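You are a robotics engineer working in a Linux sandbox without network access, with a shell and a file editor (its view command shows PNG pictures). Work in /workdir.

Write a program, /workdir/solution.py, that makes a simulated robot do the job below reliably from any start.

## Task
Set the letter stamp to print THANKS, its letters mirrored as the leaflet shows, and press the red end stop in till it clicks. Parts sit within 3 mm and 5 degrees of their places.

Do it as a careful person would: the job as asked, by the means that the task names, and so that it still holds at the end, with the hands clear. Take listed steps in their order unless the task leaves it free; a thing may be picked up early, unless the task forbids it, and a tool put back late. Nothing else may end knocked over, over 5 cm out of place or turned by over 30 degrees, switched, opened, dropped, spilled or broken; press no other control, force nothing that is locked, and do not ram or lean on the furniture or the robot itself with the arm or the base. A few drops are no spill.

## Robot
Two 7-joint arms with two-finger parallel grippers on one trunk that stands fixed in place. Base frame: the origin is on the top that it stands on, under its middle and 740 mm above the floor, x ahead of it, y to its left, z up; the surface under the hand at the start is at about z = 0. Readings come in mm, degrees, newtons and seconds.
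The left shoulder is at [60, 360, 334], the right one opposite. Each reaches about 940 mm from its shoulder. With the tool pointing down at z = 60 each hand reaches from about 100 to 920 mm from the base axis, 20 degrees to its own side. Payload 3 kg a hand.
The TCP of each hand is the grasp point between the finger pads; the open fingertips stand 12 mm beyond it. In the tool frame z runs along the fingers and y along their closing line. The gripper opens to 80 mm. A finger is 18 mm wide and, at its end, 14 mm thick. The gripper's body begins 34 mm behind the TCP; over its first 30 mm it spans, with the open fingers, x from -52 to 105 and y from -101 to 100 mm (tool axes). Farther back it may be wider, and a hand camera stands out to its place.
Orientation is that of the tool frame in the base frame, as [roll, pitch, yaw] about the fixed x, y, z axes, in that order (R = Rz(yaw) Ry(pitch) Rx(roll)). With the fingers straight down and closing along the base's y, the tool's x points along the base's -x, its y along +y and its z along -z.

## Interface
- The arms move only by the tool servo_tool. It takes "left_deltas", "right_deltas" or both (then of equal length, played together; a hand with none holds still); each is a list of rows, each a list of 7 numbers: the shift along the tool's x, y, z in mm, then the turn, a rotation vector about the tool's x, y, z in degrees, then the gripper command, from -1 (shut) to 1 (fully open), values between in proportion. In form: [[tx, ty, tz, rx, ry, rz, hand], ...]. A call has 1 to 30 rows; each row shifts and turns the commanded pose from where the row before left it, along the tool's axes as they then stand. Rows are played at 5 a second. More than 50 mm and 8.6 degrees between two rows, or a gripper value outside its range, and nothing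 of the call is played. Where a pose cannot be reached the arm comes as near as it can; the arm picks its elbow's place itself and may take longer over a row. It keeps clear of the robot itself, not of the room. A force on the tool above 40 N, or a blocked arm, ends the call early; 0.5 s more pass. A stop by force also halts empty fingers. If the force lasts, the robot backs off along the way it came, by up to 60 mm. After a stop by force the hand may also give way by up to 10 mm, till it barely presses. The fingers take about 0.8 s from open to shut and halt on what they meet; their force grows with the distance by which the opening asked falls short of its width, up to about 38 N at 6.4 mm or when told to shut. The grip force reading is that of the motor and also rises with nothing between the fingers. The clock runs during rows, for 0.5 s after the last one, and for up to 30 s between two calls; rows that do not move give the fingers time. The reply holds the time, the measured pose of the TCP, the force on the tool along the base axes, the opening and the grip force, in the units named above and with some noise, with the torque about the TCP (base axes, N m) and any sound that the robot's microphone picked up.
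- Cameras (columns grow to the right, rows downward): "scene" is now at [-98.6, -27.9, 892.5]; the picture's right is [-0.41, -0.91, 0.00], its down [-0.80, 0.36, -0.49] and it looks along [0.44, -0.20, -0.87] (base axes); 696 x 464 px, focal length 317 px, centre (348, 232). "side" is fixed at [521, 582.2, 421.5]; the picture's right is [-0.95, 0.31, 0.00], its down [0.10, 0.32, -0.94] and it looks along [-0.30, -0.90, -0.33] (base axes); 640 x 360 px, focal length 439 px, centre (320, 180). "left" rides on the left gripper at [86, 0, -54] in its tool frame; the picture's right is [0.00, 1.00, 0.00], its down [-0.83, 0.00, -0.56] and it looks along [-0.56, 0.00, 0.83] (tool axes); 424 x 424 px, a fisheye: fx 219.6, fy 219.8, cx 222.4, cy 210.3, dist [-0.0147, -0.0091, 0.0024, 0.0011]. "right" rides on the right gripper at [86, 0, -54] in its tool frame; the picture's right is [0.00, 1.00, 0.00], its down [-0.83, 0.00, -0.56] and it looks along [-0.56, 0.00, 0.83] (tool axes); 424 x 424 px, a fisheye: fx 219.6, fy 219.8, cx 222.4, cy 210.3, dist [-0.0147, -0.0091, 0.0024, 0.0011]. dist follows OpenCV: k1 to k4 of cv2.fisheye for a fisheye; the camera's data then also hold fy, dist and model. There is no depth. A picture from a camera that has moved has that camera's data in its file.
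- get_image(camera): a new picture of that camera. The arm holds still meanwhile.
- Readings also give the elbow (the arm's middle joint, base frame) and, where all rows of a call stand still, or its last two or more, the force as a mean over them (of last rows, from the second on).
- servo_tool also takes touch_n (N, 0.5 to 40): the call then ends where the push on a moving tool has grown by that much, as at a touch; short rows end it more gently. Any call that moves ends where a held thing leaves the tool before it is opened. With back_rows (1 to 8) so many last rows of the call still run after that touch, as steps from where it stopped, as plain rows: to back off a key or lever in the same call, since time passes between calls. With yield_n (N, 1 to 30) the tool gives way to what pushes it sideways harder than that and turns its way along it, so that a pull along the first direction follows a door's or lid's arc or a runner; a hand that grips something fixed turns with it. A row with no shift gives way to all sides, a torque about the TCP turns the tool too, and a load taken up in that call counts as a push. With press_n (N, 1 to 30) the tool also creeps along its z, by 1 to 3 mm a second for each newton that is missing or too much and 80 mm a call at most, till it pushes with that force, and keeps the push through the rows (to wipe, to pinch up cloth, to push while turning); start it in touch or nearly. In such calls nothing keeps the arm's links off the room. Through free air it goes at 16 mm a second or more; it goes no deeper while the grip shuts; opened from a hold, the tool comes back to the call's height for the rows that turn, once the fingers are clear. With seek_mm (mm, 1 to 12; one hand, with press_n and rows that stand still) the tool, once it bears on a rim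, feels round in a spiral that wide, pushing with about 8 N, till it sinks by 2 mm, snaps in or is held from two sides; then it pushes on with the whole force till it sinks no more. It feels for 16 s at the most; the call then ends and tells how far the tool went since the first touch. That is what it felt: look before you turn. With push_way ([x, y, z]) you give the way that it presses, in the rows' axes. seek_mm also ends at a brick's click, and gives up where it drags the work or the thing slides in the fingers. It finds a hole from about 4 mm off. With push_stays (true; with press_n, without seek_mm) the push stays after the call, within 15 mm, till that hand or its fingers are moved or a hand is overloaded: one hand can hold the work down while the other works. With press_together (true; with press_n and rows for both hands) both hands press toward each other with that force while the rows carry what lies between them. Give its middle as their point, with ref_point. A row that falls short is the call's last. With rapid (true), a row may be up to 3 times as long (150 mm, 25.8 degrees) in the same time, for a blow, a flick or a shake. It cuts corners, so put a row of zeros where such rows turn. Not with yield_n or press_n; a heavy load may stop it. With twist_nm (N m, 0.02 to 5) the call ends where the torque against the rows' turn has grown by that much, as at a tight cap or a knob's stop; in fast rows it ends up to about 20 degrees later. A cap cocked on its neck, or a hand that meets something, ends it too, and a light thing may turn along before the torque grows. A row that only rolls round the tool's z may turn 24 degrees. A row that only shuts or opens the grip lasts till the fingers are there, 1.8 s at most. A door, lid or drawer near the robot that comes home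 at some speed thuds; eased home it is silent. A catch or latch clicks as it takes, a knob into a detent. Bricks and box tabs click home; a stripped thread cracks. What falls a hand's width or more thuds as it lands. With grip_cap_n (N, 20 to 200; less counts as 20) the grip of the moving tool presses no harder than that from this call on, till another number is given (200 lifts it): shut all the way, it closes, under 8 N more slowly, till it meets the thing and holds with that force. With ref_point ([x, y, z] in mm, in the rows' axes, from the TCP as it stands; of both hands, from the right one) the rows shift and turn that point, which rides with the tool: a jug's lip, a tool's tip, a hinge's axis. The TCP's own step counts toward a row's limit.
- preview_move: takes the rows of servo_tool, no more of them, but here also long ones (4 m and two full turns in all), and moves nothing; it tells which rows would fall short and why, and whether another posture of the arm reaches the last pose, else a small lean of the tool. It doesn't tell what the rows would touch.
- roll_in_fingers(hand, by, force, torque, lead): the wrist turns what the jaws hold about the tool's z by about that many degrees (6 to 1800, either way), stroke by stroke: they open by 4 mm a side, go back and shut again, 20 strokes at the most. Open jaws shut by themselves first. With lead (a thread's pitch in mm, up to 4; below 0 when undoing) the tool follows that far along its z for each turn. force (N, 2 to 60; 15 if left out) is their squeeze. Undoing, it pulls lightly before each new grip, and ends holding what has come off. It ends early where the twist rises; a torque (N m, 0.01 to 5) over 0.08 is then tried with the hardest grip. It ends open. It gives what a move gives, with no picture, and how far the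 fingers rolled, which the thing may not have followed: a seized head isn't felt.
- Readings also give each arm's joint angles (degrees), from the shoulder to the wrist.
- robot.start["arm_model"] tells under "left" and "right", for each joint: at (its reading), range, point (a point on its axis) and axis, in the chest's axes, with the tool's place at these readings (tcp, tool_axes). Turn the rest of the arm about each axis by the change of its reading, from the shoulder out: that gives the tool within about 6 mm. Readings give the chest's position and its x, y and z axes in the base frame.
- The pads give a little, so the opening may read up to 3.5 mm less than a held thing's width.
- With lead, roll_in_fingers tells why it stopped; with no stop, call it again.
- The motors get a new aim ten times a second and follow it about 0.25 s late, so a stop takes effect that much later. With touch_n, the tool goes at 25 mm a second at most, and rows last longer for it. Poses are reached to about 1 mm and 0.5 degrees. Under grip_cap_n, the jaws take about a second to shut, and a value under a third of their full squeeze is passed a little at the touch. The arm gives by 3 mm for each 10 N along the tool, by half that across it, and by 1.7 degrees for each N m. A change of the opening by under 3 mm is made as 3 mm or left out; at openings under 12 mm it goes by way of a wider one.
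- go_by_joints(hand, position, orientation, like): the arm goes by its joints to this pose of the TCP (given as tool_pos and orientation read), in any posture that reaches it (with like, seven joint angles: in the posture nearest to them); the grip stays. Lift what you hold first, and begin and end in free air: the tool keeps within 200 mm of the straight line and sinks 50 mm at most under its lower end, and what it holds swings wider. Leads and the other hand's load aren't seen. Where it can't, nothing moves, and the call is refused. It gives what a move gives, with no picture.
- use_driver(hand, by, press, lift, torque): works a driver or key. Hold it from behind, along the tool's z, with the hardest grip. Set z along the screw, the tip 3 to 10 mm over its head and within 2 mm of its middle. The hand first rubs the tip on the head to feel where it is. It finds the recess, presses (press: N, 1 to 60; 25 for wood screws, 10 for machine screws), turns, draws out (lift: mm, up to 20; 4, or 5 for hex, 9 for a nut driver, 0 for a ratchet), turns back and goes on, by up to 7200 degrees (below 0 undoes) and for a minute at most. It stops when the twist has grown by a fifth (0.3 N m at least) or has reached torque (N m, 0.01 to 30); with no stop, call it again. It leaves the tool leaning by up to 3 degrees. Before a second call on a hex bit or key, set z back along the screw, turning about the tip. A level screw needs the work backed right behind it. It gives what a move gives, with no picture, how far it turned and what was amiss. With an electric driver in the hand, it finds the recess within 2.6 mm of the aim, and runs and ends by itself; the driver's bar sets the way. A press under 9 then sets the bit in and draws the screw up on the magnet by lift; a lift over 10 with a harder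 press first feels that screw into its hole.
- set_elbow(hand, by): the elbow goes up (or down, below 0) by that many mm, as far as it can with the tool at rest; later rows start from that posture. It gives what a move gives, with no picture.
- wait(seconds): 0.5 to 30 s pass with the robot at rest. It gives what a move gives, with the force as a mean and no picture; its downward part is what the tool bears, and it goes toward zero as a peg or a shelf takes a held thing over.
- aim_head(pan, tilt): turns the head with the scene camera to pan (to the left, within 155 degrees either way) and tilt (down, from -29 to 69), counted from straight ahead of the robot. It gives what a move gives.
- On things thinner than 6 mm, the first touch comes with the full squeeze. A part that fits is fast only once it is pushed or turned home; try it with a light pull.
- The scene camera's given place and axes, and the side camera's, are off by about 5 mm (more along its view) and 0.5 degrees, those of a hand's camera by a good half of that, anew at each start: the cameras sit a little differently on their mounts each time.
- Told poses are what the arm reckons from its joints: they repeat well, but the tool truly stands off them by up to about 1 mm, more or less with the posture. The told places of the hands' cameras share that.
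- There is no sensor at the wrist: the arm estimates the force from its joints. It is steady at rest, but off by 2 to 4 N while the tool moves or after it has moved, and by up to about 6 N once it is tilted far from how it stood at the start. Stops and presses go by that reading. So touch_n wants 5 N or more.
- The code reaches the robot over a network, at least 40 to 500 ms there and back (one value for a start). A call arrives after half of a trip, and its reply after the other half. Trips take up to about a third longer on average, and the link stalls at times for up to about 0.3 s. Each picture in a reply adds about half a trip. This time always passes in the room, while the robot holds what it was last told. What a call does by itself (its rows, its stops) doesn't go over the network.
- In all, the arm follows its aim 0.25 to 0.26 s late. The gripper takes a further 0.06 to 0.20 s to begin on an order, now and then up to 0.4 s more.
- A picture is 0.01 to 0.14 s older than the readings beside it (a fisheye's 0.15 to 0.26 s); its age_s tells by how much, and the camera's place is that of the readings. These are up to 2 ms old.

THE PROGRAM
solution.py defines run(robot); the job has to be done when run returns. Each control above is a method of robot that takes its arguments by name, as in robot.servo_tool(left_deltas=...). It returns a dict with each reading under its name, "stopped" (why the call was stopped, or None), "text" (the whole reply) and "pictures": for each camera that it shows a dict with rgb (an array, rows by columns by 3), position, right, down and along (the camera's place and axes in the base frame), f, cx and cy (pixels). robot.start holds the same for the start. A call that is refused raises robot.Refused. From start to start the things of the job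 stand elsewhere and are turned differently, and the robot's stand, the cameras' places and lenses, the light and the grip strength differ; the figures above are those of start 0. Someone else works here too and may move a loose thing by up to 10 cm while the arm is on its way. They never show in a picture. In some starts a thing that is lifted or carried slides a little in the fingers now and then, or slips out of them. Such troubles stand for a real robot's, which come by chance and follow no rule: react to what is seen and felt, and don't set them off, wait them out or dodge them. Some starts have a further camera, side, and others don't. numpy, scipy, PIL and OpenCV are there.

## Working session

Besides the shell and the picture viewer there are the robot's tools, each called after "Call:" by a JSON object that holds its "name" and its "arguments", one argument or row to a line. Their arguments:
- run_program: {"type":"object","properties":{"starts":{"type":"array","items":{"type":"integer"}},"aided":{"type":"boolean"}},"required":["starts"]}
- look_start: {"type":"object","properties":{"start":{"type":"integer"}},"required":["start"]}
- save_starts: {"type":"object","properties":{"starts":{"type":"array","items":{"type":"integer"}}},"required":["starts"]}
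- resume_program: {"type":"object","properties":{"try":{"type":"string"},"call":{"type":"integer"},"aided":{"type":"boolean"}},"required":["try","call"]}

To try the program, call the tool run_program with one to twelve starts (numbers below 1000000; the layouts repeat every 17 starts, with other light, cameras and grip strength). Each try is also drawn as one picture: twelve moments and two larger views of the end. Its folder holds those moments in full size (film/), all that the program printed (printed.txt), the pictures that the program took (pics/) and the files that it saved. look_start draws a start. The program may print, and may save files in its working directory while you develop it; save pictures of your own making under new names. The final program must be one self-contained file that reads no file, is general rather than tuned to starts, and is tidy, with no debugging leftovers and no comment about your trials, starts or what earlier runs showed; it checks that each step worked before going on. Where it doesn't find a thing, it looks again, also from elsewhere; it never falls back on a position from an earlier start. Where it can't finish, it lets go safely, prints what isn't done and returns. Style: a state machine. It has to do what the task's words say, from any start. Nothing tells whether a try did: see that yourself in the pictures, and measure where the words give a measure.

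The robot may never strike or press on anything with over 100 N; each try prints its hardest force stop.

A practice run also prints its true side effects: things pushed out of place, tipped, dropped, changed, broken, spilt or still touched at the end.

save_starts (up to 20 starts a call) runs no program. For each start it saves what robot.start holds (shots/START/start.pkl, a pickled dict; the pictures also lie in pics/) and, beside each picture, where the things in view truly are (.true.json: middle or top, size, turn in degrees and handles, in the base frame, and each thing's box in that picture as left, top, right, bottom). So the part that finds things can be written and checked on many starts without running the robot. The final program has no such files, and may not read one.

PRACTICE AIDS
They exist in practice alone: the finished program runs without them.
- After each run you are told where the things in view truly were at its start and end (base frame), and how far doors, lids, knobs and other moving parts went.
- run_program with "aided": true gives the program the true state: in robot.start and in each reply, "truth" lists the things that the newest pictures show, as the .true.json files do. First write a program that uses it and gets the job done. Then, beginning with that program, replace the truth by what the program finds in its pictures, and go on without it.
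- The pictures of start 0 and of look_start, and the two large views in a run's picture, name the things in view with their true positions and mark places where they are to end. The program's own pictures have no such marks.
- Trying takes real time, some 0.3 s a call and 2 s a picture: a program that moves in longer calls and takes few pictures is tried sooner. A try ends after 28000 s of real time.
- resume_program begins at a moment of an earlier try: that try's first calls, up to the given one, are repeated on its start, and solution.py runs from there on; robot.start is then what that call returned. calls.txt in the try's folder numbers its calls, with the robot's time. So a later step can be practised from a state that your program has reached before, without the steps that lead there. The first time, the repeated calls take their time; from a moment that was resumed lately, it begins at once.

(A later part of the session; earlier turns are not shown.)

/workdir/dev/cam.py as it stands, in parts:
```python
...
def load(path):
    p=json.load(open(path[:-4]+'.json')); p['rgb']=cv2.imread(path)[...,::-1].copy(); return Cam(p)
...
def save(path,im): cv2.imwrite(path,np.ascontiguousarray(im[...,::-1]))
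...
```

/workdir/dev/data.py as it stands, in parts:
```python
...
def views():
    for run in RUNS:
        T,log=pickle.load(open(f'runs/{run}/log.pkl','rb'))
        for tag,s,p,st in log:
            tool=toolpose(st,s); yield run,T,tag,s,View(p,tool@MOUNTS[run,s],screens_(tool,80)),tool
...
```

```bash
cd /workdir && head -c 14000 runs/006_start9/trace.txt
```

```text
FIND_STAMP cpu0
   #3 t2 l [590.7 -40.7 360.1] rel[590.7 -40.7 360.1] h180 gap80.0 F[-1.9  2.5  0.7]  
   #4 t4 l [ 358.9 -100.   356. ] rel[ 358.9 -100.   356. ] h-180 gap80.0 F[-1.4  1.1  0.5]  
   #5 t5 l [ 359.1 -100.1  355.9] rel[ 359.1 -100.1  355.9] h-180 gap80.0 F[-1.4  1.   0.6]  
   look 0 (call 6)
   #7 t8 r [ 425.2 -400.8  537.3] rel[ 425.2 -400.8  537.3] h180 gap80.0 F[ 0.4  2.4 -1.1]  
   #8 t9 r [ 425.  -359.7  709.2] rel[ 425.  -359.7  709.2] h-180 gap80.0 F[ 0.4  0.  -2.4]  
   #9 t11 l [ 393.4 -172.1  325.7] rel[ 393.4 -172.1  325.7] h180 gap80.0 F[-2.1  0.6  0.6]  
   #10 t12 l [ 393.3 -171.9  325.7] rel[ 393.3 -171.9  325.7] h180 gap80.0 F[-3.6  0.7  0.3]  
   look 1 (call 11)
  holder [ 323.8 -172.8    0. ] -90.09 share 0.95
SURVEY cpu2
   #12 t15 l [363.8  27.2 215.4] rel[-200.1   39.7  215.4] h180 gap80.0 F[-1.8  0.1  1.1]  
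   #13 t16 l [363.7  26.9 215.4] rel[-199.8   39.6  215.4] h180 gap80.0 F[-1.7  0.   1.1]  
   look 2 (call 14)
   #15 t20 l [ 363.5 -173.1  215.4] rel[  0.2  39.7 215.4] h180 gap80.0 F[-2.7  0.3  0.8]  
   #16 t21 l [ 363.6 -172.8  215.5] rel[ -0.1  39.8 215.5] h180 gap80.0 F[-2.6  0.3  0.8]  
   look 3 (call 17)
   #18 t25 l [ 353.  -338.6  215.2] rel[165.7  29.5 215.2] h-150 gap80.0 F[-2.3  0.4  1. ]  
   #19 t26 l [ 353.3 -338.4  215.4] rel[165.5  29.8 215.4] h-150 gap80.0 F[-2.3  0.   0.8]  
   look 4 (call 20)
  known {'T': (236.0, -247.0, 12.0, 170), 'H': (161.0, -186.0, 12.0, 50), 'A': (441.0, -197.0, 12.0, -148), 'N': (438.0, 53.0, 12.0, 161), 'K': (228.0, -136.0, 12.0, -146), 'S': (334.0, -31.0, 12.0, -151), 'E': (334.0, 37.0, 12.0, -95), 'R': (264.0, -378.0, 12.0, -87), 'end stop': (330.0, 83.0, 12.0, -96)} strays []
CHOOSE cpu6
  plan T left slot tilt 0 [ 235.9 -247.1   12. ] 170 -> [ 323.7 -237.8   89. ]
APPROACH cpu6
   #21 t28 l [ 353.3 -338.4  215.3] rel[165.5  29.8 215.3] h-150 gap36.8 F[-2.2  0.   0.7]  
   #22 t31 l [ 237.2 -247.2  124.8] rel[ 74.5 -86.5 124.8] h170 gap36.8 F[-1.5 -0.5  0.5]  
   #23 t32 l [ 236.9 -247.   124.6] rel[ 74.3 -86.8 124.6] h170 gap36.8 F[-0.7 -0.7  1. ]  
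   look 5 (call 24)
GRIP cpu7
   #25 t34 l [ 237.1 -246.6   70. ] rel[ 73.9 -86.6  70. ] h170 gap36.8 F[-2.1  0.7  0.2]  
   #26 t37 l [ 236.7 -246.6   24.9] rel[ 73.9 -87.   24.9] h170 gap36.8 F[-2.1  0.7  1.5]  
   #27 t38 l [ 236.7 -246.6   25. ] rel[ 73.9 -87.   25. ] h170 gap25.3 F[-2.   0.6  1.6]  
   #28 t40 l [ 237.3 -246.   124.8] rel[ 73.3 -86.4 124.8] h170 gap25.3 F[-1.   0.5  0.4]  
CARRY cpu7
   #29 t44 l [ 280.3 -244.2  129.4] rel[ 71.4 -43.4 129.4] h40 gap25.3 F[-3.2  0.9  1.3]  
   #30 t49 l [ 323.6 -237.3  134.3] rel[ 64.5  -0.1 134.3] h-90 gap25.3 F[-2.1  1.9 -1. ]  
SEAT cpu7
   #31 t50 l [ 323.5 -237.3  134.2] rel[ 64.5  -0.2 134.2] h-90 gap25.3 F[-1.9  1.6 -0.8]  
   look 6 (call 32)
    refine T 0.73->0.89
    refine T 0.90->0.89
    refine T 0.90->0.89
  hold change [-0.7  0.  -4. ][ 0.  -0.2 -0. ]
  holder [ 325.  -173.7   -0.1] -90.08 share 1.00
   #33 t51 l [ 324.8 -236.6  129.5] rel[ 62.9  -0.1 129.5] h-90 gap25.3 F[-2.4  0.  -0.5]  
   #34 t53 l [ 324.7 -236.   107.2] rel[ 62.3  -0.2 107.2] h-90 gap25.3 F[-0.6 -0.2 -0.4]  
   #35 t56 l [ 324.8 -237.4   93.3] rel[63.7 -0.1 93.3] h-90 gap25.3 F[-1.4  1.   0.7]  
   #36 t57 l [ 325.5 -239.3   93.3] rel[65.6  0.6 93.3] h-90 gap25.3 F[-1.   6.   2.5]  
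   #37 t59 l [ 325.2 -239.3   93.1] rel[65.6  0.3 93.1] h-90 gap37.3 F[-1.2  0.4  0.5]  
   #38 t60 l [ 324.7 -240.7  138.1] rel[ 67.   -0.2 138.1] h-90 gap37.3 F[-2.1  1.6 -0.4]  
CHECK_ROW cpu7
   #39 t61 l [ 324.6 -240.9  137.8] rel[ 67.2  -0.3 137.8] h-90 gap37.3 F[-2.1  1.5 -0.4]  
   look 7 (call 40)
  holder [ 325.2 -174.3   -0. ] -90.06 share 0.97
    refine T 0.96->0.96
  row [('T', '[-0.2  0.  -0.7][-0.4 -3.  -0.1]')]
CHOOSE cpu7
  plan H left slot tilt 0 [ 161.2 -184.5   12. ] 50 -> [ 325.2 -218.3   89. ]
APPROACH cpu8
   #41 t64 l [ 324.6 -240.9  137.9] rel[ 66.6  -0.5 137.9] h-90 gap37.3 F[-2.   1.5 -0.4]  
   #42 t67 l [ 279.2 -175.8  154.1] rel[  1.6 -46.  154.1] h-21 gap37.3 F[-1.5 -0.7 -1. ]  
   #43 t69 l [ 161.3 -184.6  124.8] rel[  10.5 -163.9  124.8] h50 gap37.3 F[-2.3 -0.3 -0.6]  
   #44 t70 l [ 161.3 -184.5  124.8] rel[  10.4 -163.9  124.8] h50 gap37.3 F[-2.3 -0.4 -0.6]  
   look 8 (call 45)
GRIP cpu9
   #46 t73 l [ 161.6 -183.8   70.1] rel[   9.7 -163.6   70.1] h51 gap37.3 F[-1.1 -0.6  1.3]  
   #47 t75 l [ 160.7 -183.7   24.8] rel[   9.6 -164.5   24.8] h51 gap37.3 F[-2.1 -0.1  1. ]  
   #48 t76 l [ 160.6 -183.8   24.9] rel[   9.7 -164.6   24.9] h51 gap25.3 F[-2.2  0.   1.2]  
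   #49 t79 l [ 161.6 -183.8  125. ] rel[   9.7 -163.6  125. ] h51 gap25.3 F[-3.5  0.5 -1.2]  
CARRY cpu9
   #50 t81 l [ 274.3 -238.9  261. ] rel[ 64.7 -50.8 261. ] h75 gap25.3 F[-3.1  0.2  1.6]  
   #51 t83 l [ 325.5 -218.8  134.2] rel[ 44.5   0.3 134.2] h90 gap25.3 F[-3.6  1.8  0.8]  
SEAT cpu9
   #52 t84 l [ 325.4 -218.8  134.2] rel[ 44.5   0.2 134.2] h90 gap25.3 F[-3.7  1.8  0.7]  
   look 9 (call 53)
    refine H 0.86->0.82
    refine H 0.87->0.83
    refine H 0.79->-0.13
  hold change [-2.4 -0.1 -2.4][ 0.1 -0.8 -0.1]
  holder [ 325.  -174.3    0.3] -90.04 share 0.89
   #54 t91 l [ 325.1 -218.2  128.5] rel[ 43.9   0.1 128.5] h-90 gap25.3 F[-1.6 -0.9 -1.2]  
   #55 t93 l [ 324.7 -218.1  106. ] rel[ 43.8  -0.3 106. ] h-90 gap25.3 F[-1.7  0.7  0.4]  
   #56 t96 l [ 325.1 -216.6   91.5] rel[42.3  0.1 91.5] h-90 gap25.3 F[-1.2  0.9  0.5]  
   #57 t98 l [ 325.3 -218.8   91. ] rel[44.5  0.3 91. ] h-90 gap25.3 F[-0.8  3.3 -1. ]  
   #58 t99 l [ 324.8 -220.    92.2] rel[45.7 -0.2 92.2] h-90 gap37.3 F[-1.9  0.6 -0.1]  
   #59 t100 l [ 324.7 -219.8  136.3] rel[ 45.5  -0.3 136.3] h-90 gap37.3 F[-1.8  2.3  1.3]  
CHECK_ROW cpu9
   #60 t101 l [ 324.7 -220.   136.2] rel[ 45.7  -0.3 136.2] h-90 gap37.3 F[-1.8  2.2  1.2]  
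   look 10 (call 61)
  holder [ 325.  -174.4    0.1] -90.10 share 0.97
    refine H 0.93->0.92
  row [('H', '[-1.6 -0.1 -0.8][ 0.  -0.8 -0.2]')]
CHOOSE cpu9
  plan A left slot tilt 0 [ 441.2 -196.6   12. ] -148 -> [ 325.  -193.4   89. ]
APPROACH cpu9
   #62 t103 l [ 324.7 -220.   136.3] rel[ 45.6  -0.3 136.3] h-90 gap37.3 F[-1.9  2.3  1.2]  
   #63 t105 l [ 418.4 -226.   256.6] rel[ 51.4  93.5 256.6] h-11 gap37.3 F[-3.7  0.2 -0.3]  
   #64 t107 l [ 440.7 -196.6  125.3] rel[ 22.  115.7 125.3] h32 gap37.3 F[-3.4  0.8  0.2]  
   #65 t108 l [ 440.7 -196.6  125.6] rel[ 22.  115.7 125.6] h32 gap37.3 F[-3.4  0.8  0.1]  
   look 11 (call 66)
GRIP cpu10
   #67 t110 l [ 442.4 -194.6   70.3] rel[ 20.  117.4  70.3] h31 gap37.3 F[0.1 2.  1.6]  
   #68 t113 l [ 442.4 -194.6   24.9] rel[ 20.  117.4  24.9] h31 gap37.3 F[-0.8  1.   1.1]  
   #69 t114 l [ 442.3 -194.6   25. ] rel[ 20.  117.3  25. ] h31 gap25.3 F[-0.8  0.9  1.3]  
   #70 t116 l [ 441.8 -194.1  125.6] rel[ 19.5 116.8 125.6] h31 gap25.3 F[-1.5  0.4 -1.1]  
CARRY cpu10
   #71 t119 l [ 380.6 -221.5  268.3] rel[ 47.   55.6 268.3] h68 gap25.3 F[-1.   0.7 -0.5]  
   #72 t120 l [ 324.7 -193.8  134.4] rel[ 19.4  -0.3 134.4] h90 gap25.3 F[-1.   0.   1.4]  
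SEAT cpu10
   #73 t121 l [ 324.9 -193.8  134.7] rel[ 19.4  -0.1 134.7] h90 gap25.3 F[-0.9  0.1  1.5]  
   look 12 (call 74)
    refine A 0.92->0.91
    refine A 0.91->0.91
    refine A 0.87->0.91
  hold change [ 0.6 -0.  -0.3][-0.   1.2  0. ]
  holder [ 325.  -172.4    0.3] -89.99 share 0.88
   #75 t123 l [ 324.7 -187.3  125.7] rel[ 14.9  -0.3 125.7] h90 gap25.3 F[-1.1 -0.1  0.4]  
   #76 t125 l [ 324.6 -187.3  103.6] rel[ 14.9  -0.4 103.6] h90 gap25.3 F[-2.3  0.1  0.7]  
   #77 t128 l [ 324.7 -187.8   90.1] rel[15.4 -0.3 90.1] h90 gap25.3 F[-2.1 -0.9  1.2]  
   #78 t129 l [ 325.  -191.1   90.5] rel[18.7  0.  90.5] h90 gap25.3 F[-1.1  0.3 -0.7]  
   #79 t130 l [ 325.  -191.    90.3] rel[18.6  0.  90.3] h90 gap37.5 F[-1.1  0.4 -0.7]  
   #80 t132 l [ 324.7 -190.5  135. ] rel[ 18.1  -0.3 135. ] h90 gap37.5 F[-3.6  1.4  0.5]  
CHECK_ROW cpu10
   #81 t133 l [ 324.8 -190.7  135. ] rel[ 18.3  -0.2 135. ] h90 gap37.5 F[-3.6  1.4  0.5]  
   look 13 (call 82)
  holder [ 324.8 -172.2    0.2] -90.03 share 0.97
    refine A 0.96->0.98
  row [('A', '[ 0.8  0.1 -0.2][-0.3 -0.4  0.2]')]
CHOOSE cpu10
  plan N left slot tilt 24 [437.7  53.2  12. ] 161 -> [ 324.8 -163.1   91.6]
APPROACH cpu10
   #83 t135 l [ 324.8 -190.7  135. ] rel[ 18.5   0.1 135. ] h90 gap37.5 F[-3.6  1.4  0.6]  
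   #84 t137 l [439.6  51.6 127.7] rel[-223.8  114.7  127.7] h161 gap37.5 F[-3.  -0.4  1.1]  
   #85 t138 l [439.7  51.7 127.7] rel[-223.9  114.8  127.7] h161 gap37.5 F[-3.  -0.4  1. ]  
   look 14 (call 86)
GRIP cpu11
   #87 t141 l [441.1  52.3  72.5] rel[-224.5  116.2   72.5] h162 gap37.5 F[-2.9 -0.5  0.4]  
   #88 t144 l [440.4  52.5  27.8] rel[-224.7  115.5   27.8] h162 gap37.5 F[-1.8  0.3  1.3]  
   #89 t145 l [440.4  52.6  27.9] rel[-224.8  115.5   27.9] h162 gap25.3 F[-1.8  0.2  1.5]  
   #90 t147 l [439.8  53.  127.4] rel[-225.2  114.9  127.4] h162 gap25.3 F[-4.3  1.9 -0.8]  
CARRY cpu11
   #91 t150 l [ 377.5 -145.8  243.7] rel[-26.4  52.7 243.7] h-136 gap25.1 F[-2.8  1.6  0.1]  
   #92 t152 l [ 325.  -163.4  136.7] rel[ -8.8   0.2 136.7] h-90 gap25.1 F[-1.3  1.7  0.4]  
SEAT cpu11
   #93 t153 l [ 325.2 -163.3  136.6] rel[ -8.9   0.4 136.6] h-90 gap25.1 F[-1.6  1.9  0.3]  
   look 15 (call 94)
    refine N 0.80->0.82
    refine N 0.86->0.82
    refine N 0.86->0.82
  hold change [-1.3  0.1 -3.3][0.4 2.5 0.1]
  holder [ 325.2 -172.8    0. ] -90.01 share 0.96
   #95 t155 l [ 325.5 -161.3  131.7] rel[-11.5   0.3 131.7] h-90 gap25.1 F[-3.1  1.1  0.5]  
   #96 t157 l [ 325.6 -161.3  107.9] rel[-11.5   0.4 107.9] h-90 gap25.1 F[-2.3  1.7  0. ]  
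   #97 t159 l [ 325.4 -161.1   95.8] rel[-11.7   0.2  95.8] h-90 gap25.1 F[-3.5  1.9 -0.5]  
   #98 t160 l [ 325.3 -164.8   95.8] rel[-8.   0.1 95.8] h-90 gap25.1 F[-2.6  2.9  0.2]  
   #99 t162 l [ 325.3 -164.8   95.7] rel[-8.   0.1 95.7] h-90 gap37.0 F[-2.6  2.6  0.2]  
   #100 t164 l [ 325.6 -164.1  140.6] rel[ -8.7   0.4 140.6] h-90 gap37.0 F[-2.6  1.8 -1.5]  
CHECK_ROW cpu11
   #101 t165 l [ 325.6 -164.3  140.6] rel[ -8.5   0.4 140.6] h-90 gap37.0 F[-2.5  2.  -1.6]  
   look 16 (call 102)
  holder [ 325.5 -173.     0.1] -90.01 share 0.93
    refine N 0.94->0.96
  row [('N', '[ 0.5 -0.1 -1.4][ 0.1 -1.7  0.2]')]
CHOOSE cpu11
  plan K left slot tilt 12 [ 228.  -134.4   12. ] -146 -> [ 325.5 -142.4   90.6]
APPROACH cpu12
   #103 t166 l [ 325.6 -164.3  140.6] rel[ -8.7   0.1 140.6] h-90 gap37.0 F[-2.5  2.1 -1.6]  
   #104 t169 l [ 251.9 -167.1  129.9] rel[ -5.9 -73.6 129.9] h150 gap37.0 F[-3.3  0.2 -0.4]  
   #105 t172 l [ 229.  -134.1  126.9] rel[-38.9 -96.5 126.9] h34 gap37.0 F[-0.7  0.8  0.1]  
   #106 t173 l [ 228.9 -133.9  126.6] rel[-39.1 -96.6 126.6] h34 gap37.0 F[-0.5  0.6  0.3]  
   look 17 (call 107)
GRIP cpu12
   #108 t175 l [ 229.3 -133.7   71. ] rel[-39.3 -96.2  71. ] h34 gap37.0 F[-2.2  1.1  0.5]  
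   #109 t178 l [ 229.1 -133.5   26.1] rel[-39.5 -96.4  26.1] h34 gap37.0 F[-1.1  0.5 -0.7]  
   #110 t180 l [ 229.2 -133.6   26.4] rel[-39.4 -96.3  26.4] h34 gap25.3 F[-1.2  0.5 -0.4]  
   #111 t182 l [ 229.2 -133.   125.9] rel[-40.  -96.3 125.9] h34 gap25.3 F[-2.6  0.1 -0.6]  
CARRY cpu12
   #112 t183 l [ 305.5 -167.8  250.8] rel[ -5.2 -20.  250.8] h71 gap25.3 F[-2.2 -0.4 -1.2]  
   #113 t185 l [ 325.8 -142.3  135.7] rel[-30.7   0.3 135.7] h90 gap25.3 F[-1.6  1.   1.3]  
SEAT cpu12
   #114 t186 l [ 326.  -142.2  135.1] rel[-30.8   0.5 135.1] h90 gap25.3 F[-1.6  0.7  1.1]  
   look 18 (call 115)
    refine K 0.82->0.82
    refine K 0.83->0.81
    refine K 0.83->0.81
  hold change [ 0.7 -0.1 -0.4][-0.2  1.   0.1]
  holder [ 325.1 -172.4   -0. ] -90.08 share 0.81
   #116 t188 l [ 325.9 -136.6  127. ] rel[-35.8   0.7 127. ] h90 gap25.3 F[-1.9  1.2  1.2]  
   #117 t190 l [ 325.8 -136.9  103.6] rel[-35.5   0.6 103.6] h90 gap25.3 F[-1.6  0.5  1.5]  
   #118 t192 l [ 325.2 -136.6   91.8] rel[-35.8   0.   91.8] h90 gap25.3 F[-0.8  0.7 -0.6]  
   #119 t194 l [ 324.8 -141.    92.1] rel[-31.4  -0.4  92.1] h90 gap25.3 F[-1.3  1.9  0.8]  
   #120 t195 l [ 324.8 -140.9   92. ] rel[-31.5  -0.4  92. ] h90 gap37.3 F[-1.7  1.8  0.8]  
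   #121 t196 l [ 324.7 -140.6  136.3] rel[-31.8  -0.5 136.3] h90 gap37.3 F[-0.9  0.3 -0.3]  
CHECK_ROW cpu12
   #122 t198 l [ 324.7 -140.7  136.4] rel[-31.7  -0.5 136.4] h90 gap37.3 F[-0.9  0.3 -0.3]  
   look 19 (call 123)
  holder [ 325. -172.    0.] -90.10 share 0.96
    refine K 0.96->0.97
  row [('K', '[ 1.4 -0.5 -0.7][-0.2  0.4  0.1]')]
CHOOSE cpu12
  plan S left slot tilt -12 [334.8 -30.   12. ] -152 -> [ 325.1 -117.7   90.6]
APPROACH cpu13
   #124 t199 l [ 324.7 -140.7  136.4] rel[-31.3  -0.4 136.4] h90 gap37.3 F[-1.   0.4 -0.3]  
   #125 t201 l [333.7 -84.5 124. ] rel[-87.5   8.5 124. ] h59 gap37.3 F[-1.1  1.  -0.5]  
   #126 t203 l [338.8 -27.8 126.5] rel[-144.2   13.5  126.5] h28 gap37.3 F[-2.2  1.4  0.4]  
   #127 t204 l [338.6 -28.  126.4] rel[-144.    13.3  126.4] h28 gap37.3 F[-2.3  1.4  0.4]  
   look 20 (call 128)
GRIP cpu13
   #129 t206 l [338.3 -28.6  70.9] rel[-143.4   13.    70.9] h27 gap37.3 F[-3.7  1.2  1.2]  
   #130 t209 l [337.8 -29.   26.6] rel[-143.    12.5   26.6] h26 gap37.3 F[-1.5  1.5  0.7]  
   #131 t210 l [337.9 -28.9  26.7] rel[-143.1   12.6   26.7] h26 gap25.3 F[-1.5  1.4  0.7]  
   #132 t213 l [337.7 -28.5 126.1] rel[-143.5   12.4  126.1] h26 gap25.3 F[-1.4  1.6 -0.1]  
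CARRY cpu13
   #133 t215 l [363.8 -97.1 221.3] rel[-74.9  38.6 221.3] h65 gap25.3 F[-3.3  1.2 -0.2]  
   #134 t216 l [ 325.2 -117.3  135.6] rel[-54.7   0.1 135.6] h90 gap25.3 F[-1.8  0.7  0.7]  
SEAT cpu13
   #135 t217 l [ 325.3 -117.2  135.9] rel[-54.8   0.2 135.9] h90 gap25.3 F[-1.9  0.7  0.6]  
   look 21 (call 136)
    refine S 0.69->0.70
    refine S 0.78->0.71
    refine S 0.78->0.70
  hold change [ 0.3  0.  -2.6][ 0.1  1.9 -0.1]
  holder [ 324.9 -172.     0.2] -90.07 share 1.00
   #137 t219 l [ 325.3 -113.5  129.1] rel[-58.5   0.4 129.1] h90 gap25.3 F[-2.7  2.1  1.6]  
   #138 t221 l [ 325.4 -113.4  106.5] rel[-58.6   0.5 106.5] h90 gap25.3 F[-2.6 -0.5  0.3]  
   #139 t223 l [ 324.9 -113.5   93.9] rel[-58.5  -0.   93.9] h90 gap25.3 F[-1.6  0.2 -
```

```bash
cd /workdir && tail -c +14000 runs/006_start9/trace.txt | grep -vE "^CHOOSE|^APPROACH" | awk 'NR<30 || NR>170' | cut -c1-220 | head -230
```

```text
-0.7]  
   #140 t225 l [ 324.6 -117.1   93.7] rel[-54.9  -0.3  93.7] h90 gap25.3 F[-2.3  1.6  0.2]  
   #141 t226 l [ 324.5 -117.1   93.7] rel[-54.9  -0.4  93.7] h90 gap37.3 F[-2.6  1.7  0.4]  
   #142 t228 l [ 324.2 -117.   138.4] rel[-55.   -0.7 138.4] h90 gap37.3 F[-1.8  0.9 -1.9]  
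CHECK_ROW cpu14
   #143 t229 l [ 324.2 -117.2  138.4] rel[-54.8  -0.7 138.4] h90 gap37.3 F[-1.8  0.8 -1.9]  
   look 22 (call 144)
  holder [ 324.7 -171.6    0.1] -89.90 share 0.99
    refine S 0.95->0.96
  row [('S', '[ 0.2 -0.3 -0.3][-0.3 -0.2 -0.1]')]
  plan end stop right slot tilt -18 [331.1  88.6   8. ] -96 -> [324.5 -95.4  84.2]
   #145 t233 l [550.8  78.6 423.8] rel[-249.8  226.6  423.8] h134 gap37.3 F[-2.   0.3  0.8]  
   #146 t235 l [424.9 360.1 708.3] rel[-531.5  101.2  708.3] h180 gap37.3 F[-1.7  1.1 -0.9]  
   #147 t237 r [ 425.1 -359.8  708.7] rel[188.4 100.1 708.7] h-180 gap37.3 F[-1.2  1.2 -1.2]  
   #148 t239 r [561.5 -91.7 399.7] rel[-79.5 237.  399.7] h-136 gap37.3 F[ 0.9  0.5 -0.3]  
   #149 t241 r [330.2  80.3 116.8] rel[-251.9    6.   116.8] h-96 gap37.3 F[-1.8  0.  -1.9]  
   #150 t242 r [329.9  79.9 116. ] rel[-251.5    5.7  116. ] h-96 gap37.3 F[-2.8  0.8 -1.3]  
   look 23 (call 151)
  plan end stop right stage tilt -32 [331.   84.9  12. ] 83 -> [225.7  10.1  19.8]
   #152 t244 r [329.9  79.9 116. ] rel[-251.5    5.7  116. ] h-96 gap37.3 F[-2.6  0.7 -1.2]  
   #153 t247 r [354.4  74.8 117.5] rel[-246.4   30.2  117.5] h-97 gap37.3 F[-0.3  2.3 -1.5]  
   #154 t249 r [330.1  76.1 116.9] rel[-247.7    5.9  116.9] h-97 gap37.3 F[-1.2  1.7 -2.6]  
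   #155 t250 r [330.1  76.  116.8] rel[-247.6    5.9  116.8] h-97 gap37.3 F[-1.2  1.5 -2.6]  
   look 24 (call 156)
  plan end stop right slot tilt -18 [330.5  89.2   8. ] -95 -> [324.5 -95.4  84.2]
   #157 t252 r [330.1  76.  116.9] rel[-247.6    5.9  116.9] h-97 gap37.3 F[-1.2  1.7 -2.7]  
   #158 t255 r [330.   80.8 116. ] rel[-252.4    5.8  116. ] h-95 gap37.3 F[-0.1 -0.5 -0.8]  
   #159 t256 r [330.1  80.9 116.1] rel[-252.5    5.9  116.1] h-95 gap37.3 F[-0.1 -0.4 -0.9]  
   look 25 (call 160)
   #272 t421 r [408.2  58.2 117.1] rel[-229.7   83.9  117.1] h-98 gap37.3 F[0.2 3.3 0. ]  
   #273 t422 r [407.9  58.3 116.9] rel[-229.8   83.6  116.9] h-98 gap37.3 F[ 0.3  3.  -0.2]  
   look 52 (call 274)
  plan end stop right slot tilt -18 [406.1  53.1   8. ] -97 -> [324.5 -95.4  84.2]
   #275 t424 r [407.9  58.3 116.9] rel[-229.8   83.6  116.9] h-98 gap37.3 F[0.2 3.2 0. ]  
   #276 t426 r [400.2  69.   76.3] rel[-240.5   76.    76.3] h-93 gap37.3 F[ 0.5  0.5 -1. ]  
   #277 t428 r [405.2  45.  116.7] rel[-216.5   80.9  116.7] h-97 gap37.3 F[-0.5 -0.1 -2.6]  
   #278 t429 r [405.   45.1 116.5] rel[-216.6   80.7  116.5] h-97 gap37.3 F[-0.6  0.  -2.6]  
   look 53 (call 279)
  plan end stop right stage tilt 48 [407.3  49.3  12. ] 81 -> [ 201.3 -114.2   20.2]
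   #280 t431 r [405.   45.1 116.5] rel[-216.6   80.7  116.5] h-97 gap37.3 F[-0.7  0.1 -2.6]  
   #281 t433 r [400.5  72.1  79.1] rel[-243.6   76.3   79.1] h-93 gap37.3 F[-1.9  1.8 -0.9]  
   #282 t435 r [408.9  58.6 116.9] rel[-230.1   84.6  116.9] h-99 gap37.3 F[-0.5  1.5 -1.5]  
   #283 t436 r [409.   58.5 116.9] rel[-230.    84.7  116.9] h-99 gap37.3 F[-0.6  1.3 -1.5]  
   look 54 (call 284)
  plan end stop right slot tilt -18 [406.3  53.    8. ] -96 -> [324.5 -95.4  84.2]
   #285 t438 r [409.   58.5 116.9] rel[-230.    84.7  116.9] h-99 gap37.3 F[-0.5  1.3 -1.5]  
   #286 t440 r [397.1  74.7  80.5] rel[-246.2   72.9   80.5] h-93 gap37.3 F[-1.3  0.  -2.3]  
   #287 t442 r [405.5  45.1 116.3] rel[-216.6   81.2  116.3] h-96 gap37.3 F[-0.7  0.5 -0.2]  
   #288 t443 r [405.2  45.3 116.1] rel[-216.8   80.9  116.1] h-96 gap37.3 F[-0.5  0.4 -0.1]  
   look 55 (call 289)
  plan end stop right stage tilt 48 [407.2  49.8  12. ] 79 -> [ 201.3 -114.2   20.2]
   #290 t446 r [405.2  45.3 116.1] rel[-216.8   80.9  116.1] h-96 gap37.3 F[-0.6  0.4 -0.1]  
   #291 t448 r [399.4  72.9  77.2] rel[-244.4   75.2   77.2] h-94 gap37.3 F[-0.8  1.  -1.2]  
   #292 t450 r [409.2  59.6 116.9] rel[-231.1   84.9  116.9] h-101 gap37.3 F[ 0.7  3.1 -0.8]  
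   #293 t451 r [409.3  59.4 116.9] rel[-230.9   85.   116.9] h-101 gap37.3 F[ 0.7  2.9 -0.6]  
   look 56 (call 294)
  plan end stop right slot tilt -18 [406.3  53.3   8. ] -97 -> [324.5 -95.4  84.2]
   #295 t453 r [409.3  59.4 116.9] rel[-230.9   85.   116.9] h-101 gap37.3 F[ 0.5  3.1 -0.7]  
   #296 t455 r [402.5  71.4  77.6] rel[-242.9   78.3   77.6] h-94 gap37.3 F[-0.7  1.  -0.6]  
   #297 t458 r [405.4  44.9 116.2] rel[-216.4   81.1  116.2] h-97 gap37.3 F[-0.7  2.4 -3.2]  
   #298 t458 r [405.3  45.  116.1] rel[-216.5   81.   116.1] h-97 gap37.3 F[-0.8  2.7 -2.8]  
   look 57 (call 299)
  plan end stop right stage tilt -32 [406.2  50.2  12. ] 88 -> [ 201.1 -114.3   19.8]
   #300 t461 r [405.3  45.  116.1] rel[-216.5   81.   116.1] h-97 gap37.3 F[-0.6  2.5 -2.9]  
   #301 t463 r [406.3  40.8 117.3] rel[-212.3   82.   117.3] h-92 gap37.3 F[-1.5  1.9 -2. ]  
   #302 t464 r [406.1  41.  117.3] rel[-212.5   81.8  117.3] h-92 gap37.3 F[-1.6  1.6 -1.9]  
   look 58 (call 303)
  plan end stop right slot tilt -18 [407.2  52.6   8. ] -97 -> [324.5 -95.4  84.2]
   #304 t466 r [406.1  41.  117.3] rel[-212.5   81.8  117.3] h-92 gap37.3 F[-1.6  1.8 -1.8]  
   #305 t467 r [406.1  44.5 116.5] rel[-216.    81.8  116.5] h-97 gap37.3 F[-1.5  0.   0.2]  
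   #306 t468 r [405.8  44.5 116.3] rel[-216.    81.5  116.3] h-97 gap37.3 F[-1.7  0.   0. ]  
   look 59 (call 307)
GRIP cpu51
   #308 t471 r [405.6  45.1  61.4] rel[-216.6   81.3   61.4] h-97 gap37.3 F[-1.6  0.4 -1.2]  
   #309 t474 r [405.9  45.2  15.5] rel[-216.7   81.6   15.5] h-97 gap37.3 F[-0.9  0.  -0.6]  
   #310 t475 r [405.9  45.3  15.7] rel[-216.8   81.6   15.7] h-97 gap25.3 F[-0.9  0.2 -0.5]  
   #311 t477 r [405.7  44.8  96.2] rel[-216.3   81.4   96.2] h-97 gap0.0 F[-0.9 -0.8 -1.3]  STOP stopped in row 7 (right hand): the held thing left the tool; the commanded pose is now the measured one
  SETBACK the right arm was stopped: stopped in row 7 (right hand): the held thing left the tool; the commanded pose is now the measured one
RECOVER cpu51
   #312 t478 r [405.6  44.7  96.1] rel[-216.2   81.3   96.1] h-97 gap45.3 F[-0.4 -0.7 -1.7]  
   #313 t480 r [405.6  45.2 129.6] rel[-216.7   81.3  129.6] h-97 gap45.3 F[-0.8  1.  -1.6]  
SEARCH cpu51
   #314 t484 r [474.9  44.  175.5] rel[-215.3  150.6  175.5] h180 gap45.3 F[-1.7  0.5 -0.1]  
   #315 t484 r [474.7  44.4 175.7] rel[-215.7  150.4  175.7] h180 gap45.3 F[-2.7  0.6 -0.2]  
   look 60 (call 316)
  known {'T': (325.0, -240.0, 75.0, -90), 'H': (325.0, -217.0, 75.0, -90), 'A': (325.0, -192.0, 76.0, -90), 'N': (325.0, -167.0, 75.0, -90), 'K': (325.0, -143.0, 75.0, -90), 'S': (324.0, -121.0, 76.0, -90), 'E': (334.0, 
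  plan end stop right stage tilt 48 [402.3  40.9  12. ] 97 -> [ 201.3 -114.2   20.2]
   #317 t487 r [474.7  44.4 175.7] rel[-215.7  150.4  175.7] h180 gap37.5 F[-2.7  0.5 -0.3]  
   #318 t490 r [400.9  50.  116.2] rel[-221.5   76.6  116.2] h-82 gap37.5 F[ 0.3  1.9 -1.5]  
   #319 t491 r [401.   50.1 116.3] rel[-221.6   76.7  116.3] h-83 gap37.5 F[ 0.2  1.9 -1.5]  
   look 61 (call 320)
GRIP cpu53
   #321 t493 r [403.4  49.4  61.4] rel[-220.9   79.1   61.4] h-83 gap37.5 F[ 1.1  0.1 -0.7]  
   #322 t496 r [402.9  49.9  17.1] rel[-221.4   78.6   17.1] h-83 gap37.5 F[-0.8  0.6 -1.8]  
   #323 t497 r [403.   49.9  16.8] rel[-221.4   78.7   16.8] h-84 gap25.3 F[-0.5  0.5 -1.3]  
   #324 t499 r [402.4  49.5 116.8] rel[-221.    78.1  116.8] h-84 gap25.3 F[-0.8  2.  -0.3]  
CARRY cpu53
   #325 t502 r [432.9  94.7 232.6] rel[-266.1  108.7  232.6] h60 gap25.3 F[ 1.  -0.5  0. ]  
   REFUSED go_by_joints it found no way there; nothing moved
   #327 t509 r [244.1 -89.5  95.6] rel[-82.3 -80.4  95.6] h-150 gap25.3 F[-1.2 -0.4 -0.8]  
SET_DOWN cpu53
   #328 t511 r [ 215.1 -105.5   45. ] rel[ -66.3 -109.5   45. ] h-150 gap25.3 F[-0.6  0.  -1.8]  
   #329 t514 r [ 202.5 -113.8   22.1] rel[ -58.  -122.1   22.1] h-150 gap25.3 F[-1.2  0.  -0.4]  STOP stopped in row 8 (right hand): the force on the tool changed by as much as was asked; the commanded pose now lies on t
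   #330 t515 r [ 202.4 -113.8   22. ] rel[ -58.  -122.2   22. ] h-150 gap37.3 F[-1.1  0.4 -0.7]  
   #331 t517 r [246.3 -88.1  97.9] rel[-83.7 -78.2  97.9] h-150 gap37.3 F[-1.8 -0.2 -2.1]  
  plan end stop left slot tilt -10 [ 203.9 -112.7    8. ] -70 -> [324.5 -96.2  83.7]
   #332 t521 r [ 586.  -223.   473.3] rel[ 51.9 261.2 473.3] h6 gap37.3 F[-2.   0.8 -3.3]  
   #333 t524 r [ 425.3 -359.8  708.8] rel[188.4 100.3 708.8] h-180 gap37.3 F[-1.9  2.1 -2.5]  
   #334 t526 l [424.8 360.1 709.2] rel[-531.5  101.1  709.2] h180 gap37.3 F[-2.5  0.6 -0.3]  
   #335 t527 l [510.3  53.8 396.6] rel[-225.1  186.   396.6] h105 gap37.3 F[-0.5  1.7  1.2]  
   #336 t529 l [ 210.6 -108.4  115.7] rel[ -63.4 -114.   115.7] h30 gap37.3 F[-2.1  0.3  0.5]  
   #337 t530 l [ 210.3 -108.5  115.7] rel[ -63.3 -114.3  115.7] h30 gap37.3 F[-1.3  1.   1. ]  
   look 62 (call 338)
GRIP cpu54
   #339 t532 l [ 211.5 -109.4   60.2] rel[ -62.4 -113.1   60.2] h30 gap37.3 F[-3.   0.7  1.4]  
   #340 t535 l [ 212.  -108.8   15.3] rel[ -63.  -112.6   15.3] h30 gap37.3 F[-1.9  0.9  1.1]  
   #341 t537 l [ 212.  -108.8   15.5] rel[ -63.  -112.6   15.5] h30 gap25.3 F[-2.   1.   1.3]  
   #342 t539 l [ 212.1 -108.5  115.7] rel[ -63.3 -112.5  115.7] h30 gap25.3 F[-1.8  1.2 -0.3]  
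CARRY cpu54
   #343 t543 l [265.5 -86.  159.1] rel[-85.7 -59.  159.1] h159 gap25.3 F[-4.2  1.8  1. ]  
   #344 t545 l [325.1 -95.9 129.3] rel[-75.7   0.6 129.3] h-90 gap25.3 F[-4.7  2.2 -1.6]  
SEAT cpu54
   #345 t546 l [324.7 -96.1 129.2] rel[-75.5   0.2 129.2] h-91 gap25.3 F[-5.2  2.3 -1.5]  
   look 63 (call 346)
    refine end stop 0.99->0.99
    refine end stop 0.99->0.98
    refine end stop 0.99->0.96
  hold change [-0.6 -0.4 -2.2][-0.1  1.2 -0.1]
  holder [ 325.3 -172.2    0.2] -89.64 share 0.91
   #347 t550 l [ 325.1 -102.4  125.9] rel[-69.8   0.3 125.9] h-179 gap25.3 F[-3.8  1.5  0.6]  STOP stopped in row 16 (left hand): the arm was blocked; the commanded pose is now the measured one
  SETBACK the left arm was stopped: stopped in row 16 (left hand): the arm was blocked; the commanded pose is now the measured one
RECOVER cpu54
   #348 t553 l [ 266.6 -109.    96.3] rel[-63.6 -58.3  96.3] h106 gap25.3 F[-1.   0.4  3.3]  
   #349 t554 l [254.2 -99.2  98.1] rel[-73.5 -70.6  98.1] h86 gap25.3 F[-3.9  0.   0.8]  STOP stopped (left hand): the force on the tool passed its limit at 66 N (the readings are from after the stop); the commanded pose
  SETBACK the left arm was stopped: stopped (left hand): the force on the tool passed its limit at 66 N (the readings are from after the stop); the commanded pose is now the measured one
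RECOVER cpu54
   #350 t556 l [ 212.1 -108.7  115.8] rel[ -64.2 -112.8  115.8] h30 gap25.3 F[-2.  -0.5  0.5]  
   #351 t561 l [ 212.8 -107.9   16.5] rel[ -65.  -112.1   16.5] h30 gap25.3 F[-4.3  1.5  3. ]  
   #352 t562 l [ 212.6 -108.7   15.7] rel[ -64.2 -112.3   15.7] h30 gap45.3 F[-3.   0.3  0.1]  
   #353 t568 l [ 212.  -108.4  130.3] rel[ -64.5 -112.9  130.3] h30 gap45.3 F[-2.3  1.4 -0.2]  
SEARCH cpu54
   #354 t572 l [323.6 -99.4 175.2] rel[-72.8  -1.2 175.2] h180 gap45.3 F[-1.8  0.6  0.1]  
   #355 t573 l [323.3 -99.5 175.2] rel[-72.7  -1.5 175.2] h180 gap45.3 F[-1.7  0.7  0.1]  
   look 64 (call 356)
  known {'T': (325.0, -240.0, 75.0, -90), 'H': (325.0, -217.0, 75.0, -90), 'A': (325.0, -192.0, 76.0, -90), 'N': (325.0, -167.0, 75.0, -90), 'K': (325.0, -143.0, 75.0, -90), 'S': (324.0, -121.0, 76.0, -90), 'E': (334.0, 
  plan end stop left slot tilt -10 [ 203.1 -114.2    8. ] 31 -> [324.8 -96.8  83.7]
   #357 t576 l [323.3 -99.5 175.2] rel[-72.7  -1.5 175.2] h180 gap37.3 F[-1.7  0.7  0.1]  
   #358 t580 l [ 209.7 -110.3  115.4] rel[ -62.6 -115.2  115.4] h31 gap37.3 F[-2.   1.   0.9]  
   #359 t581 l [ 209.9 -110.3  115.5] rel[ -62.6 -115.   115.5] h31 gap37.3 F[-2.1  1.4  0.8]  
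   look 65 (call 360)
GRIP cpu56
   #361 t583 l [ 209.8 -108.9   60.2] rel[ -64.  -115.1   60.2] h31 gap37.3 F[-2.3  1.1  0.9]  
   #362 t586 l [ 210.5 -109.4   16.3] rel[ -63.5 -114.4   16.3] h31 gap37.3 F[-0.5  1.   0.6]  
   #363 t587 l [ 210.6 -109.3   16.1] rel[ -63.6 -114.3   16.1] h31 gap25.3 F[-0.5  1.1  0.6]  
   #364 t590 l [ 210.5 -110.   115.6] rel[ -62.9 -114.4  115.6] h31 gap25.3 F[-1.4  0.8 -0.1]  
CARRY cpu56
   #365 t593 l [263.3 -85.7 158.2] rel[-86.9 -61.4 158.2] h158 gap25.3 F[-3.9  1.7 -0.4]  
   #366 t596 l [325.3 -97.3 129. ] rel[-74.9   0.5 129. ] h-90 gap25.3 F[-4.3  2.5  0.5]  
SEAT cpu56
   #367 t596 l [325.1 -97.2 129. ] rel[-75.    0.3 129. ] h-90 gap25.3 F[-4.4  2.4  0.7]  
   look 66 (call 368)
    refine end stop 0.99->0.99
    refine end stop 0.99->0.98
    refine end stop 0.99->0.98
  hold change [ 0.3 -0.1 -0.5][-0.1 -0.8  0.2]
  holder [ 324.4 -172.2    0.1] -89.70 share 0.40
   #369 t598 l [325.1 -93.2 120.6] rel[-79.    0.3 120.6] h-89 gap25.3 F[-3.2  2.3  0.7]  
   #370 t600 l [326.4 -94.   99.5] rel[-78.2   1.6  99.5] h-89 gap25.3 F[-0.6  0.9  5.6]  
   #371 t602 l [326.  -94.9  98.8] rel[-77.3   1.2  98.8] h-89 gap25.3 F[2.7 4.7 8.8]  
   #372 t603 l [328.  -94.7  98.3] rel[-77.5   3.2  98.3] h-88 gap25.3 F[-1.7  3.4  1.9]  STOP stopped in row 5 (left hand): the force on the tool changed by as much as was asked; the commanded pose now lies on the row's
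   #373 t605 l [326.9 -94.6 128.4] rel[-77.6   2.1 128.4] h-88 gap25.3 F[-4.   1.8 -0.4]  
   #374 t606 l [326.8 -94.6 128.3] rel[-77.6   2.  128.3] h-88 gap25.3 F[-4.   1.8 -0.4]  
   look 67 (call 375)
    refine end stop 0.98->0.98
    refine end stop 0.98->0.98
    refine end stop 0.98->0.96
  hold change [-0.1 -0.2  0.3][ 0.  -1.8  0.1]
  holder [ 327.2 -172.2   -0. ] -89.24 share 0.41
   #376 t608 l [328.2 -92.7 120.8] rel[-79.5   3.4 120.8] h-88 gap25.3 F[-3.6  2.5  0.3]  
   #377 t610 l [328.6 -92.6  97.9] rel[-79.6   3.8  97.9] h-88 gap25.3 F[-2.7  1.3  1.7]  
   #378 t612 l [325.2 -96.3  98.5] rel[-75.9   0.4  98.5] h-88 gap25.3 F[-3.9  2.7 -0.1]  
   #379 t614 l [325.1 -96.6  92.2] rel[-75.6   0.3  92.2] h-88 gap25.3 F[-5.3  4.9 10.2]  
   #380 t616 l [325.  -96.7  92.1] rel[-75.5   0.2  92.1] h-88 gap37.5 F[-3.9  3.7  0. ]  
   #381 t617 l [325.4 -96.3 135.1] rel[-75.9   0.6 135.1] h-88 gap37.5 F[-3.1  4.  -2.1]  
CHECK_ROW cpu56
   #382 t618 l [325.2 -96.4 134.8] rel[-75.8   0.4 134.8] h-88 gap37.5 F[-3.1  4.  -2.1]  
   look 68 (call 383)
  holder [ 325.3 -172.7    0.2] -89.79 share 0.93
    refine end stop 0.86->0.80
  row [('end stop', '[-1.4 -0.3  6.5][-0.5  2.6  0.2]')]
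PRESS cpu56
   #384 t620 l [325.2 -96.4 134.8] rel[-76.3   0.2 134.8] h-88 gap0.0 F[-3.1  4.1 -2.1]  
   #385 t623 l [310.7 -90.8 188.6] rel[-82.  -14.3 188.6] h143 gap0.0 F[-3.5  1.9  0.4]  
   #386 t625 l [ 325.  -101.   140.2] rel[-71.7  -0.  140.2] h90 gap0.0 F[-1.9 -0.5  0.7]  
   #387 t626 l [ 325.  -100.9  140.4] rel[-71.8  -0.  140.4] h90 gap0.0 F[-1.9 -0.5  0.8]  
   #388 t627 l [ 325.  -100.9  140.3] rel[-71.8  -0.  140.3] h90 gap0.0 F[-1.8 -0.4  0.7]  
   look 69 (call 389)
  holder [ 324.7 -172.5    0. ] -89.94 share 0.86
   #390 t629 l [ 324.9 -101.   115.4] rel[-71.5   0.2 115.4] h90 gap0.0 F[-2.3 -0.1  1.2]  
   #391 t631 l [ 324.8 -101.1  112.5] rel[-71.4   0.1 112.5] h90 gap0.0 F[-1.7 -0.5  0.7]  
   #392 t633 l [ 324.9 -100.3  109.8] rel[-72.2   0.2 109.8] h90 gap0.0 F[-1.2  0.4  1.5]  
   #393 t634 l [ 325.1 -100.3  108.3] rel[-72.2   0.4 108.3] h90 gap0.0 F[-1.7  0.2  2.4]  
   #394 t636 l [ 325.2 -100.2  106.3] rel[-72.3   0.5 106.3] h90 gap0.0 F[-0.1  0.7  0.7]  
   #395 t637 l [ 324.9 -100.4  104.7] rel[-72.1   0.2 104.7] h90 gap0.0 F[-0.7  0.6  2.2]  
   #396 t639 l [ 324.9 -100.4  102.3] rel[-72.1   0.2 102.3] h90 gap0.0 F[-1.1  0.2  1.7]  
   #397 t641 l [ 324.7 -100.8  101.3] rel[-71.7   0.  101.3] h90 gap0.0 F[-2.3  0.3  4.4]  
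   #398 t642 l [ 324.8 -100.9  101.2] rel[-71.6   0.1 101.2] h90 gap0.0 F[-3.2  2.1  9.2]  
   #399 t644 l [ 325.  -101.1  101.1] rel[-71.4   0.3 101.1] h90 gap0.0 F[-4.1  3.9 14. ]  
   #400 t645 l [ 325.1 -101.3  101.1] rel[-71.2   0.4 101.1] h90 gap0.0 F[-5.1  5.7 18.7]  
   #401 t647 l [ 325.2 -100.6  100. ] rel[-71.9   0.5 100. ] h90 gap0.0 F[-5.8  8.7 20.6] heard: snap 
   #402 t648 l [ 325.4 -100.5  100. ] rel[-72.    0.7 100. ] h90 gap0.0 F[-6.5  9.8 25.6]  
   #403 t651 l [ 325.2 -100.4  139.8] rel[-72.1   0.5 139.8] h90 gap0.0 F[-3.3  0.5  0.3]  
INSPECT cpu57
   #404 t652 l [ 325.1 -100.5  139.8] rel[-72.    0.4 139.8] h90 gap0.0 F[-3.4  0.4  0.3]  
   look 70 (call 405)
   #406 t655 l [ 393.6 -172.   155.5] rel[ -0.5  68.9 155.5] h-180 gap0.0 F[-2.8  1.2  1.6]  
   #407 t656 l [ 393.6 -172.   155.7] rel[ -0.5  68.9 155.7] h-180 gap0.0 F[-2.8  1.1  1.7]  
   look 71 (call 408)
  row [('T', '[ 1.6  0.4 -0.7][-0.4 -3.  -0.2]'), ('H', '[ 0.2  0.1 -0.8][ 0.  -0.8 -0.4]'), ('A', '[ 0.4  0.1 -0.2][-0.3 -0.4  0.2]'), ('N', '[ 1.   0.7 -1.4][ 0.1 -1.7  0.1]'), ('K', '[ 0.8 -0.1 -0.7][-0.2  0.4 -0. ]')
WITHDRAW cpu57
```

```bash
cd /workdir && cat > dev/showviews.py <<'EOF'
import sys,pickle; sys.path.insert(0,'dev')
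import numpy as np, cv2
from PIL import Image
run,out=sys.argv[1],sys.argv[2]; idx=list(map(int,sys.argv[3:]))
V=pickle.load(open(f'runs/{run}/views.pkl','rb'))
ims=[]
for i in idx:
    im=np.ascontiguousarray(np.asarray(V[i]['picture']['rgb'])[::-1,::-1]); sc=1.5 if len(idx)>2 else 2
    im=cv2.resize(im,None,fx=sc,fy=sc,interpolation=cv2.INTER_CUBIC)
    cv2.putText(im,f"{i} {V[i]['state']} {V[i]['part']}",(5,20),0,0.6,(255,255,0),2); ims.append(im)
c=min(3,len(ims))
while len(ims)%c: ims.append(0*ims[0])
Image.fromarray(np.vstack([np.hstack(ims[k:k+c]) for k in range(0,len(ims),c)])).save(out)
EOF
python3 dev/showviews.py 006_start9 /tmp/a.png 5 9 22 23 66 68; grep -n "row's line" -r runs/006_start9/calls.txt | head -3; head -c 1500 runs/006_start9/calls.txt; python3 - <<'EOF'
import json,glob
f=sorted(glob.glob('/workdir/shots/9/**/*.true.json',recursive=True)); print(f)
print(open([x for x in f if 'scene' in x][0]).read()[:3000])
EOF
```

```text
1 0.1 s get_image
2 0.6 s get_image
3 2.1 s servo_tool
4 3.9 s go_by_joints
5 4.8 s servo_tool
6 5.1 s get_image
7 7.5 s go_by_joints
8 9.3 s go_by_joints
9 10.7 s go_by_joints
10 11.7 s servo_tool
11 11.9 s get_image
12 15.2 s go_by_joints
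13 16.1 s servo_tool
14 16.4 s get_image
15 20.0 s go_by_joints
16 21.0 s servo_tool
17 21.2 s get_image
18 24.7 s go_by_joints
19 25.6 s servo_tool
20 25.9 s get_image
21 28.5 s servo_tool
22 30.6 s go_by_joints
23 31.5 s servo_tool
24 31.8 s get_image
25 34.1 s servo_tool
26 36.7 s servo_tool
27 38.0 s servo_tool
28 40.4 s servo_tool
29 44.5 s go_by_joints
30 48.6 s go_by_joints
31 49.6 s servo_tool
32 49.9 s get_image
33 51.1 s servo_tool
34 53.1 s servo_tool
35 55.7 s servo_tool
36 57.3 s servo_tool
37 58.8 s servo_tool
38 60.5 s servo_tool
39 61.4 s servo_tool
40 61.7 s get_image
41 63.9 s servo_tool
42 66.8 s go_by_joints
43 69.4 s go_by_joints
44 70.3 s servo_tool
45 70.6 s get_image
46 72.7 s servo_tool
47 75.3 s servo_tool
48 76.5 s servo_tool
49 78.9 s servo_tool
50 81.0 s go_by_joints
51 83.1 s go_by_joints
52 84.1 s servo_tool
53 84.3 s get_image
54 91.4 s servo_tool
55 93.4 s servo_tool
56 96.0 s servo_tool
57 97.5 s servo_tool
58 98.7 s servo_tool
59 100.3 s servo_tool
60 101.2 s servo_tool
61 101.5 s get_image
62 102.8 s servo_tool
63 105.4 s go_by_joints
64 107.2 s go_by_joints
65 108.2 s servo_tool
66 108.5 s get_image
67 110.4 s servo_tool
68 113.0 s servo_tool
69 114.2 s servo_tool
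70 116.5 s servo_tool
71 118.7 s go_by_['/workdir/shots/9/pics/000_left.true.json', '/workdir/shots/9/pics/000_right.true.json', '/workdir/shots/9/pics/000_scene.true.json', '/workdir/shots/9/pics/000_side.true.json']
{"time_s": 0.0, "things": [{"name": "letter t block", "centre": [237.0, -246.0, 15.0], "size": [20.0, 26.0, 29.0], "yaw": 170.0, "tilt": 0, "foot_top_z": [0.0, 29.0], "box": [385, 240, 394, 249]}, {"name": "letter h block", "centre": [162.0, -184.0, 15.0], "size": [24.0, 26.0, 29.0], "yaw": -130.0, "tilt": 0, "foot_top_z": [0.0, 29.0], "box": [374, 263, 383, 274]}, {"name": "letter a block", "centre": [442.0, -195.0, 15.0], "size": [26.0, 26.0, 29.0], "yaw": -149.0, "tilt": 0, "foot_top_z": [0.0, 29.0], "box": [356, 194, 365, 205]}, {"name": "letter n block", "centre": [439.0, 55.0, 15.0], "size": [25.0, 26.0, 29.0], "yaw": 161.0, "tilt": 0, "foot_top_z": [0.0, 29.0], "box": [291, 209, 300, 218]}, {"name": "letter k block", "centre": [228.0, -134.0, 15.0], "size": [22.0, 26.0, 29.0], "yaw": -146.0, "tilt": 0, "foot_top_z": [0.0, 29.0], "box": [354, 248, 364, 259]}, {"name": "letter s block", "centre": [335.0, -30.0, 15.0], "size": [19.0, 26.0, 29.0], "yaw": -152.0, "tilt": 0, "foot_top_z": [0.0, 29.0], "box": [319, 228, 328, 238]}, {"name": "end stop", "centre": [332.0, 94.0, 8.0], "size": [16.0, 26.0, 34.0], "yaw": 85.0, "tilt": 90, "foot_top_z": [0.0, 16.0], "box": [285, 237, 295, 246]}, {"name": "stamp leaflet", "centre": [600.0, -218.0, 133.0], "size": [420.0, 193.0, 265.0], "yaw": -92.0, "tilt": 0, "foot_top_z": [0.0, 265.0], "box": [292, 96, 415, 195]}, {"name": "letter r block", "centre": [265.0, -377.0, 15.0], "size": [28.0, 26.0, 29.0], "yaw": -86.0, "tilt": 0, "foot_top_z": [0.0, 29.0], "box": [416, 225, 427, 235]}, {"name": "stamp holder", "centre":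 [325.0, -172.0, 41.0], "size": [169.0, 41.0, 69.0], "yaw": -90.0, "tilt": 0, "foot_top_z": [6.0, 75.0], "box": [338, 209, 389, 231]}, {"name": "letter e block", "centre": [335.0, 38.0, 15.0], "size": [18.0, 26.0, 29.0], "yaw": -96.0, "tilt": 0, "foot_top_z": [0.0, 29.0], "box": [302, 232, 308, 242]}, {"name": "gold diamond", "centre": [410.0, 213.0, 13.0], "size": [58.0, 33.0, 25.0], "yaw": -96.0, "tilt": 0, "foot_top_z": [0.0, 25.0], "box": [245, 224, 262, 234]}]}
```

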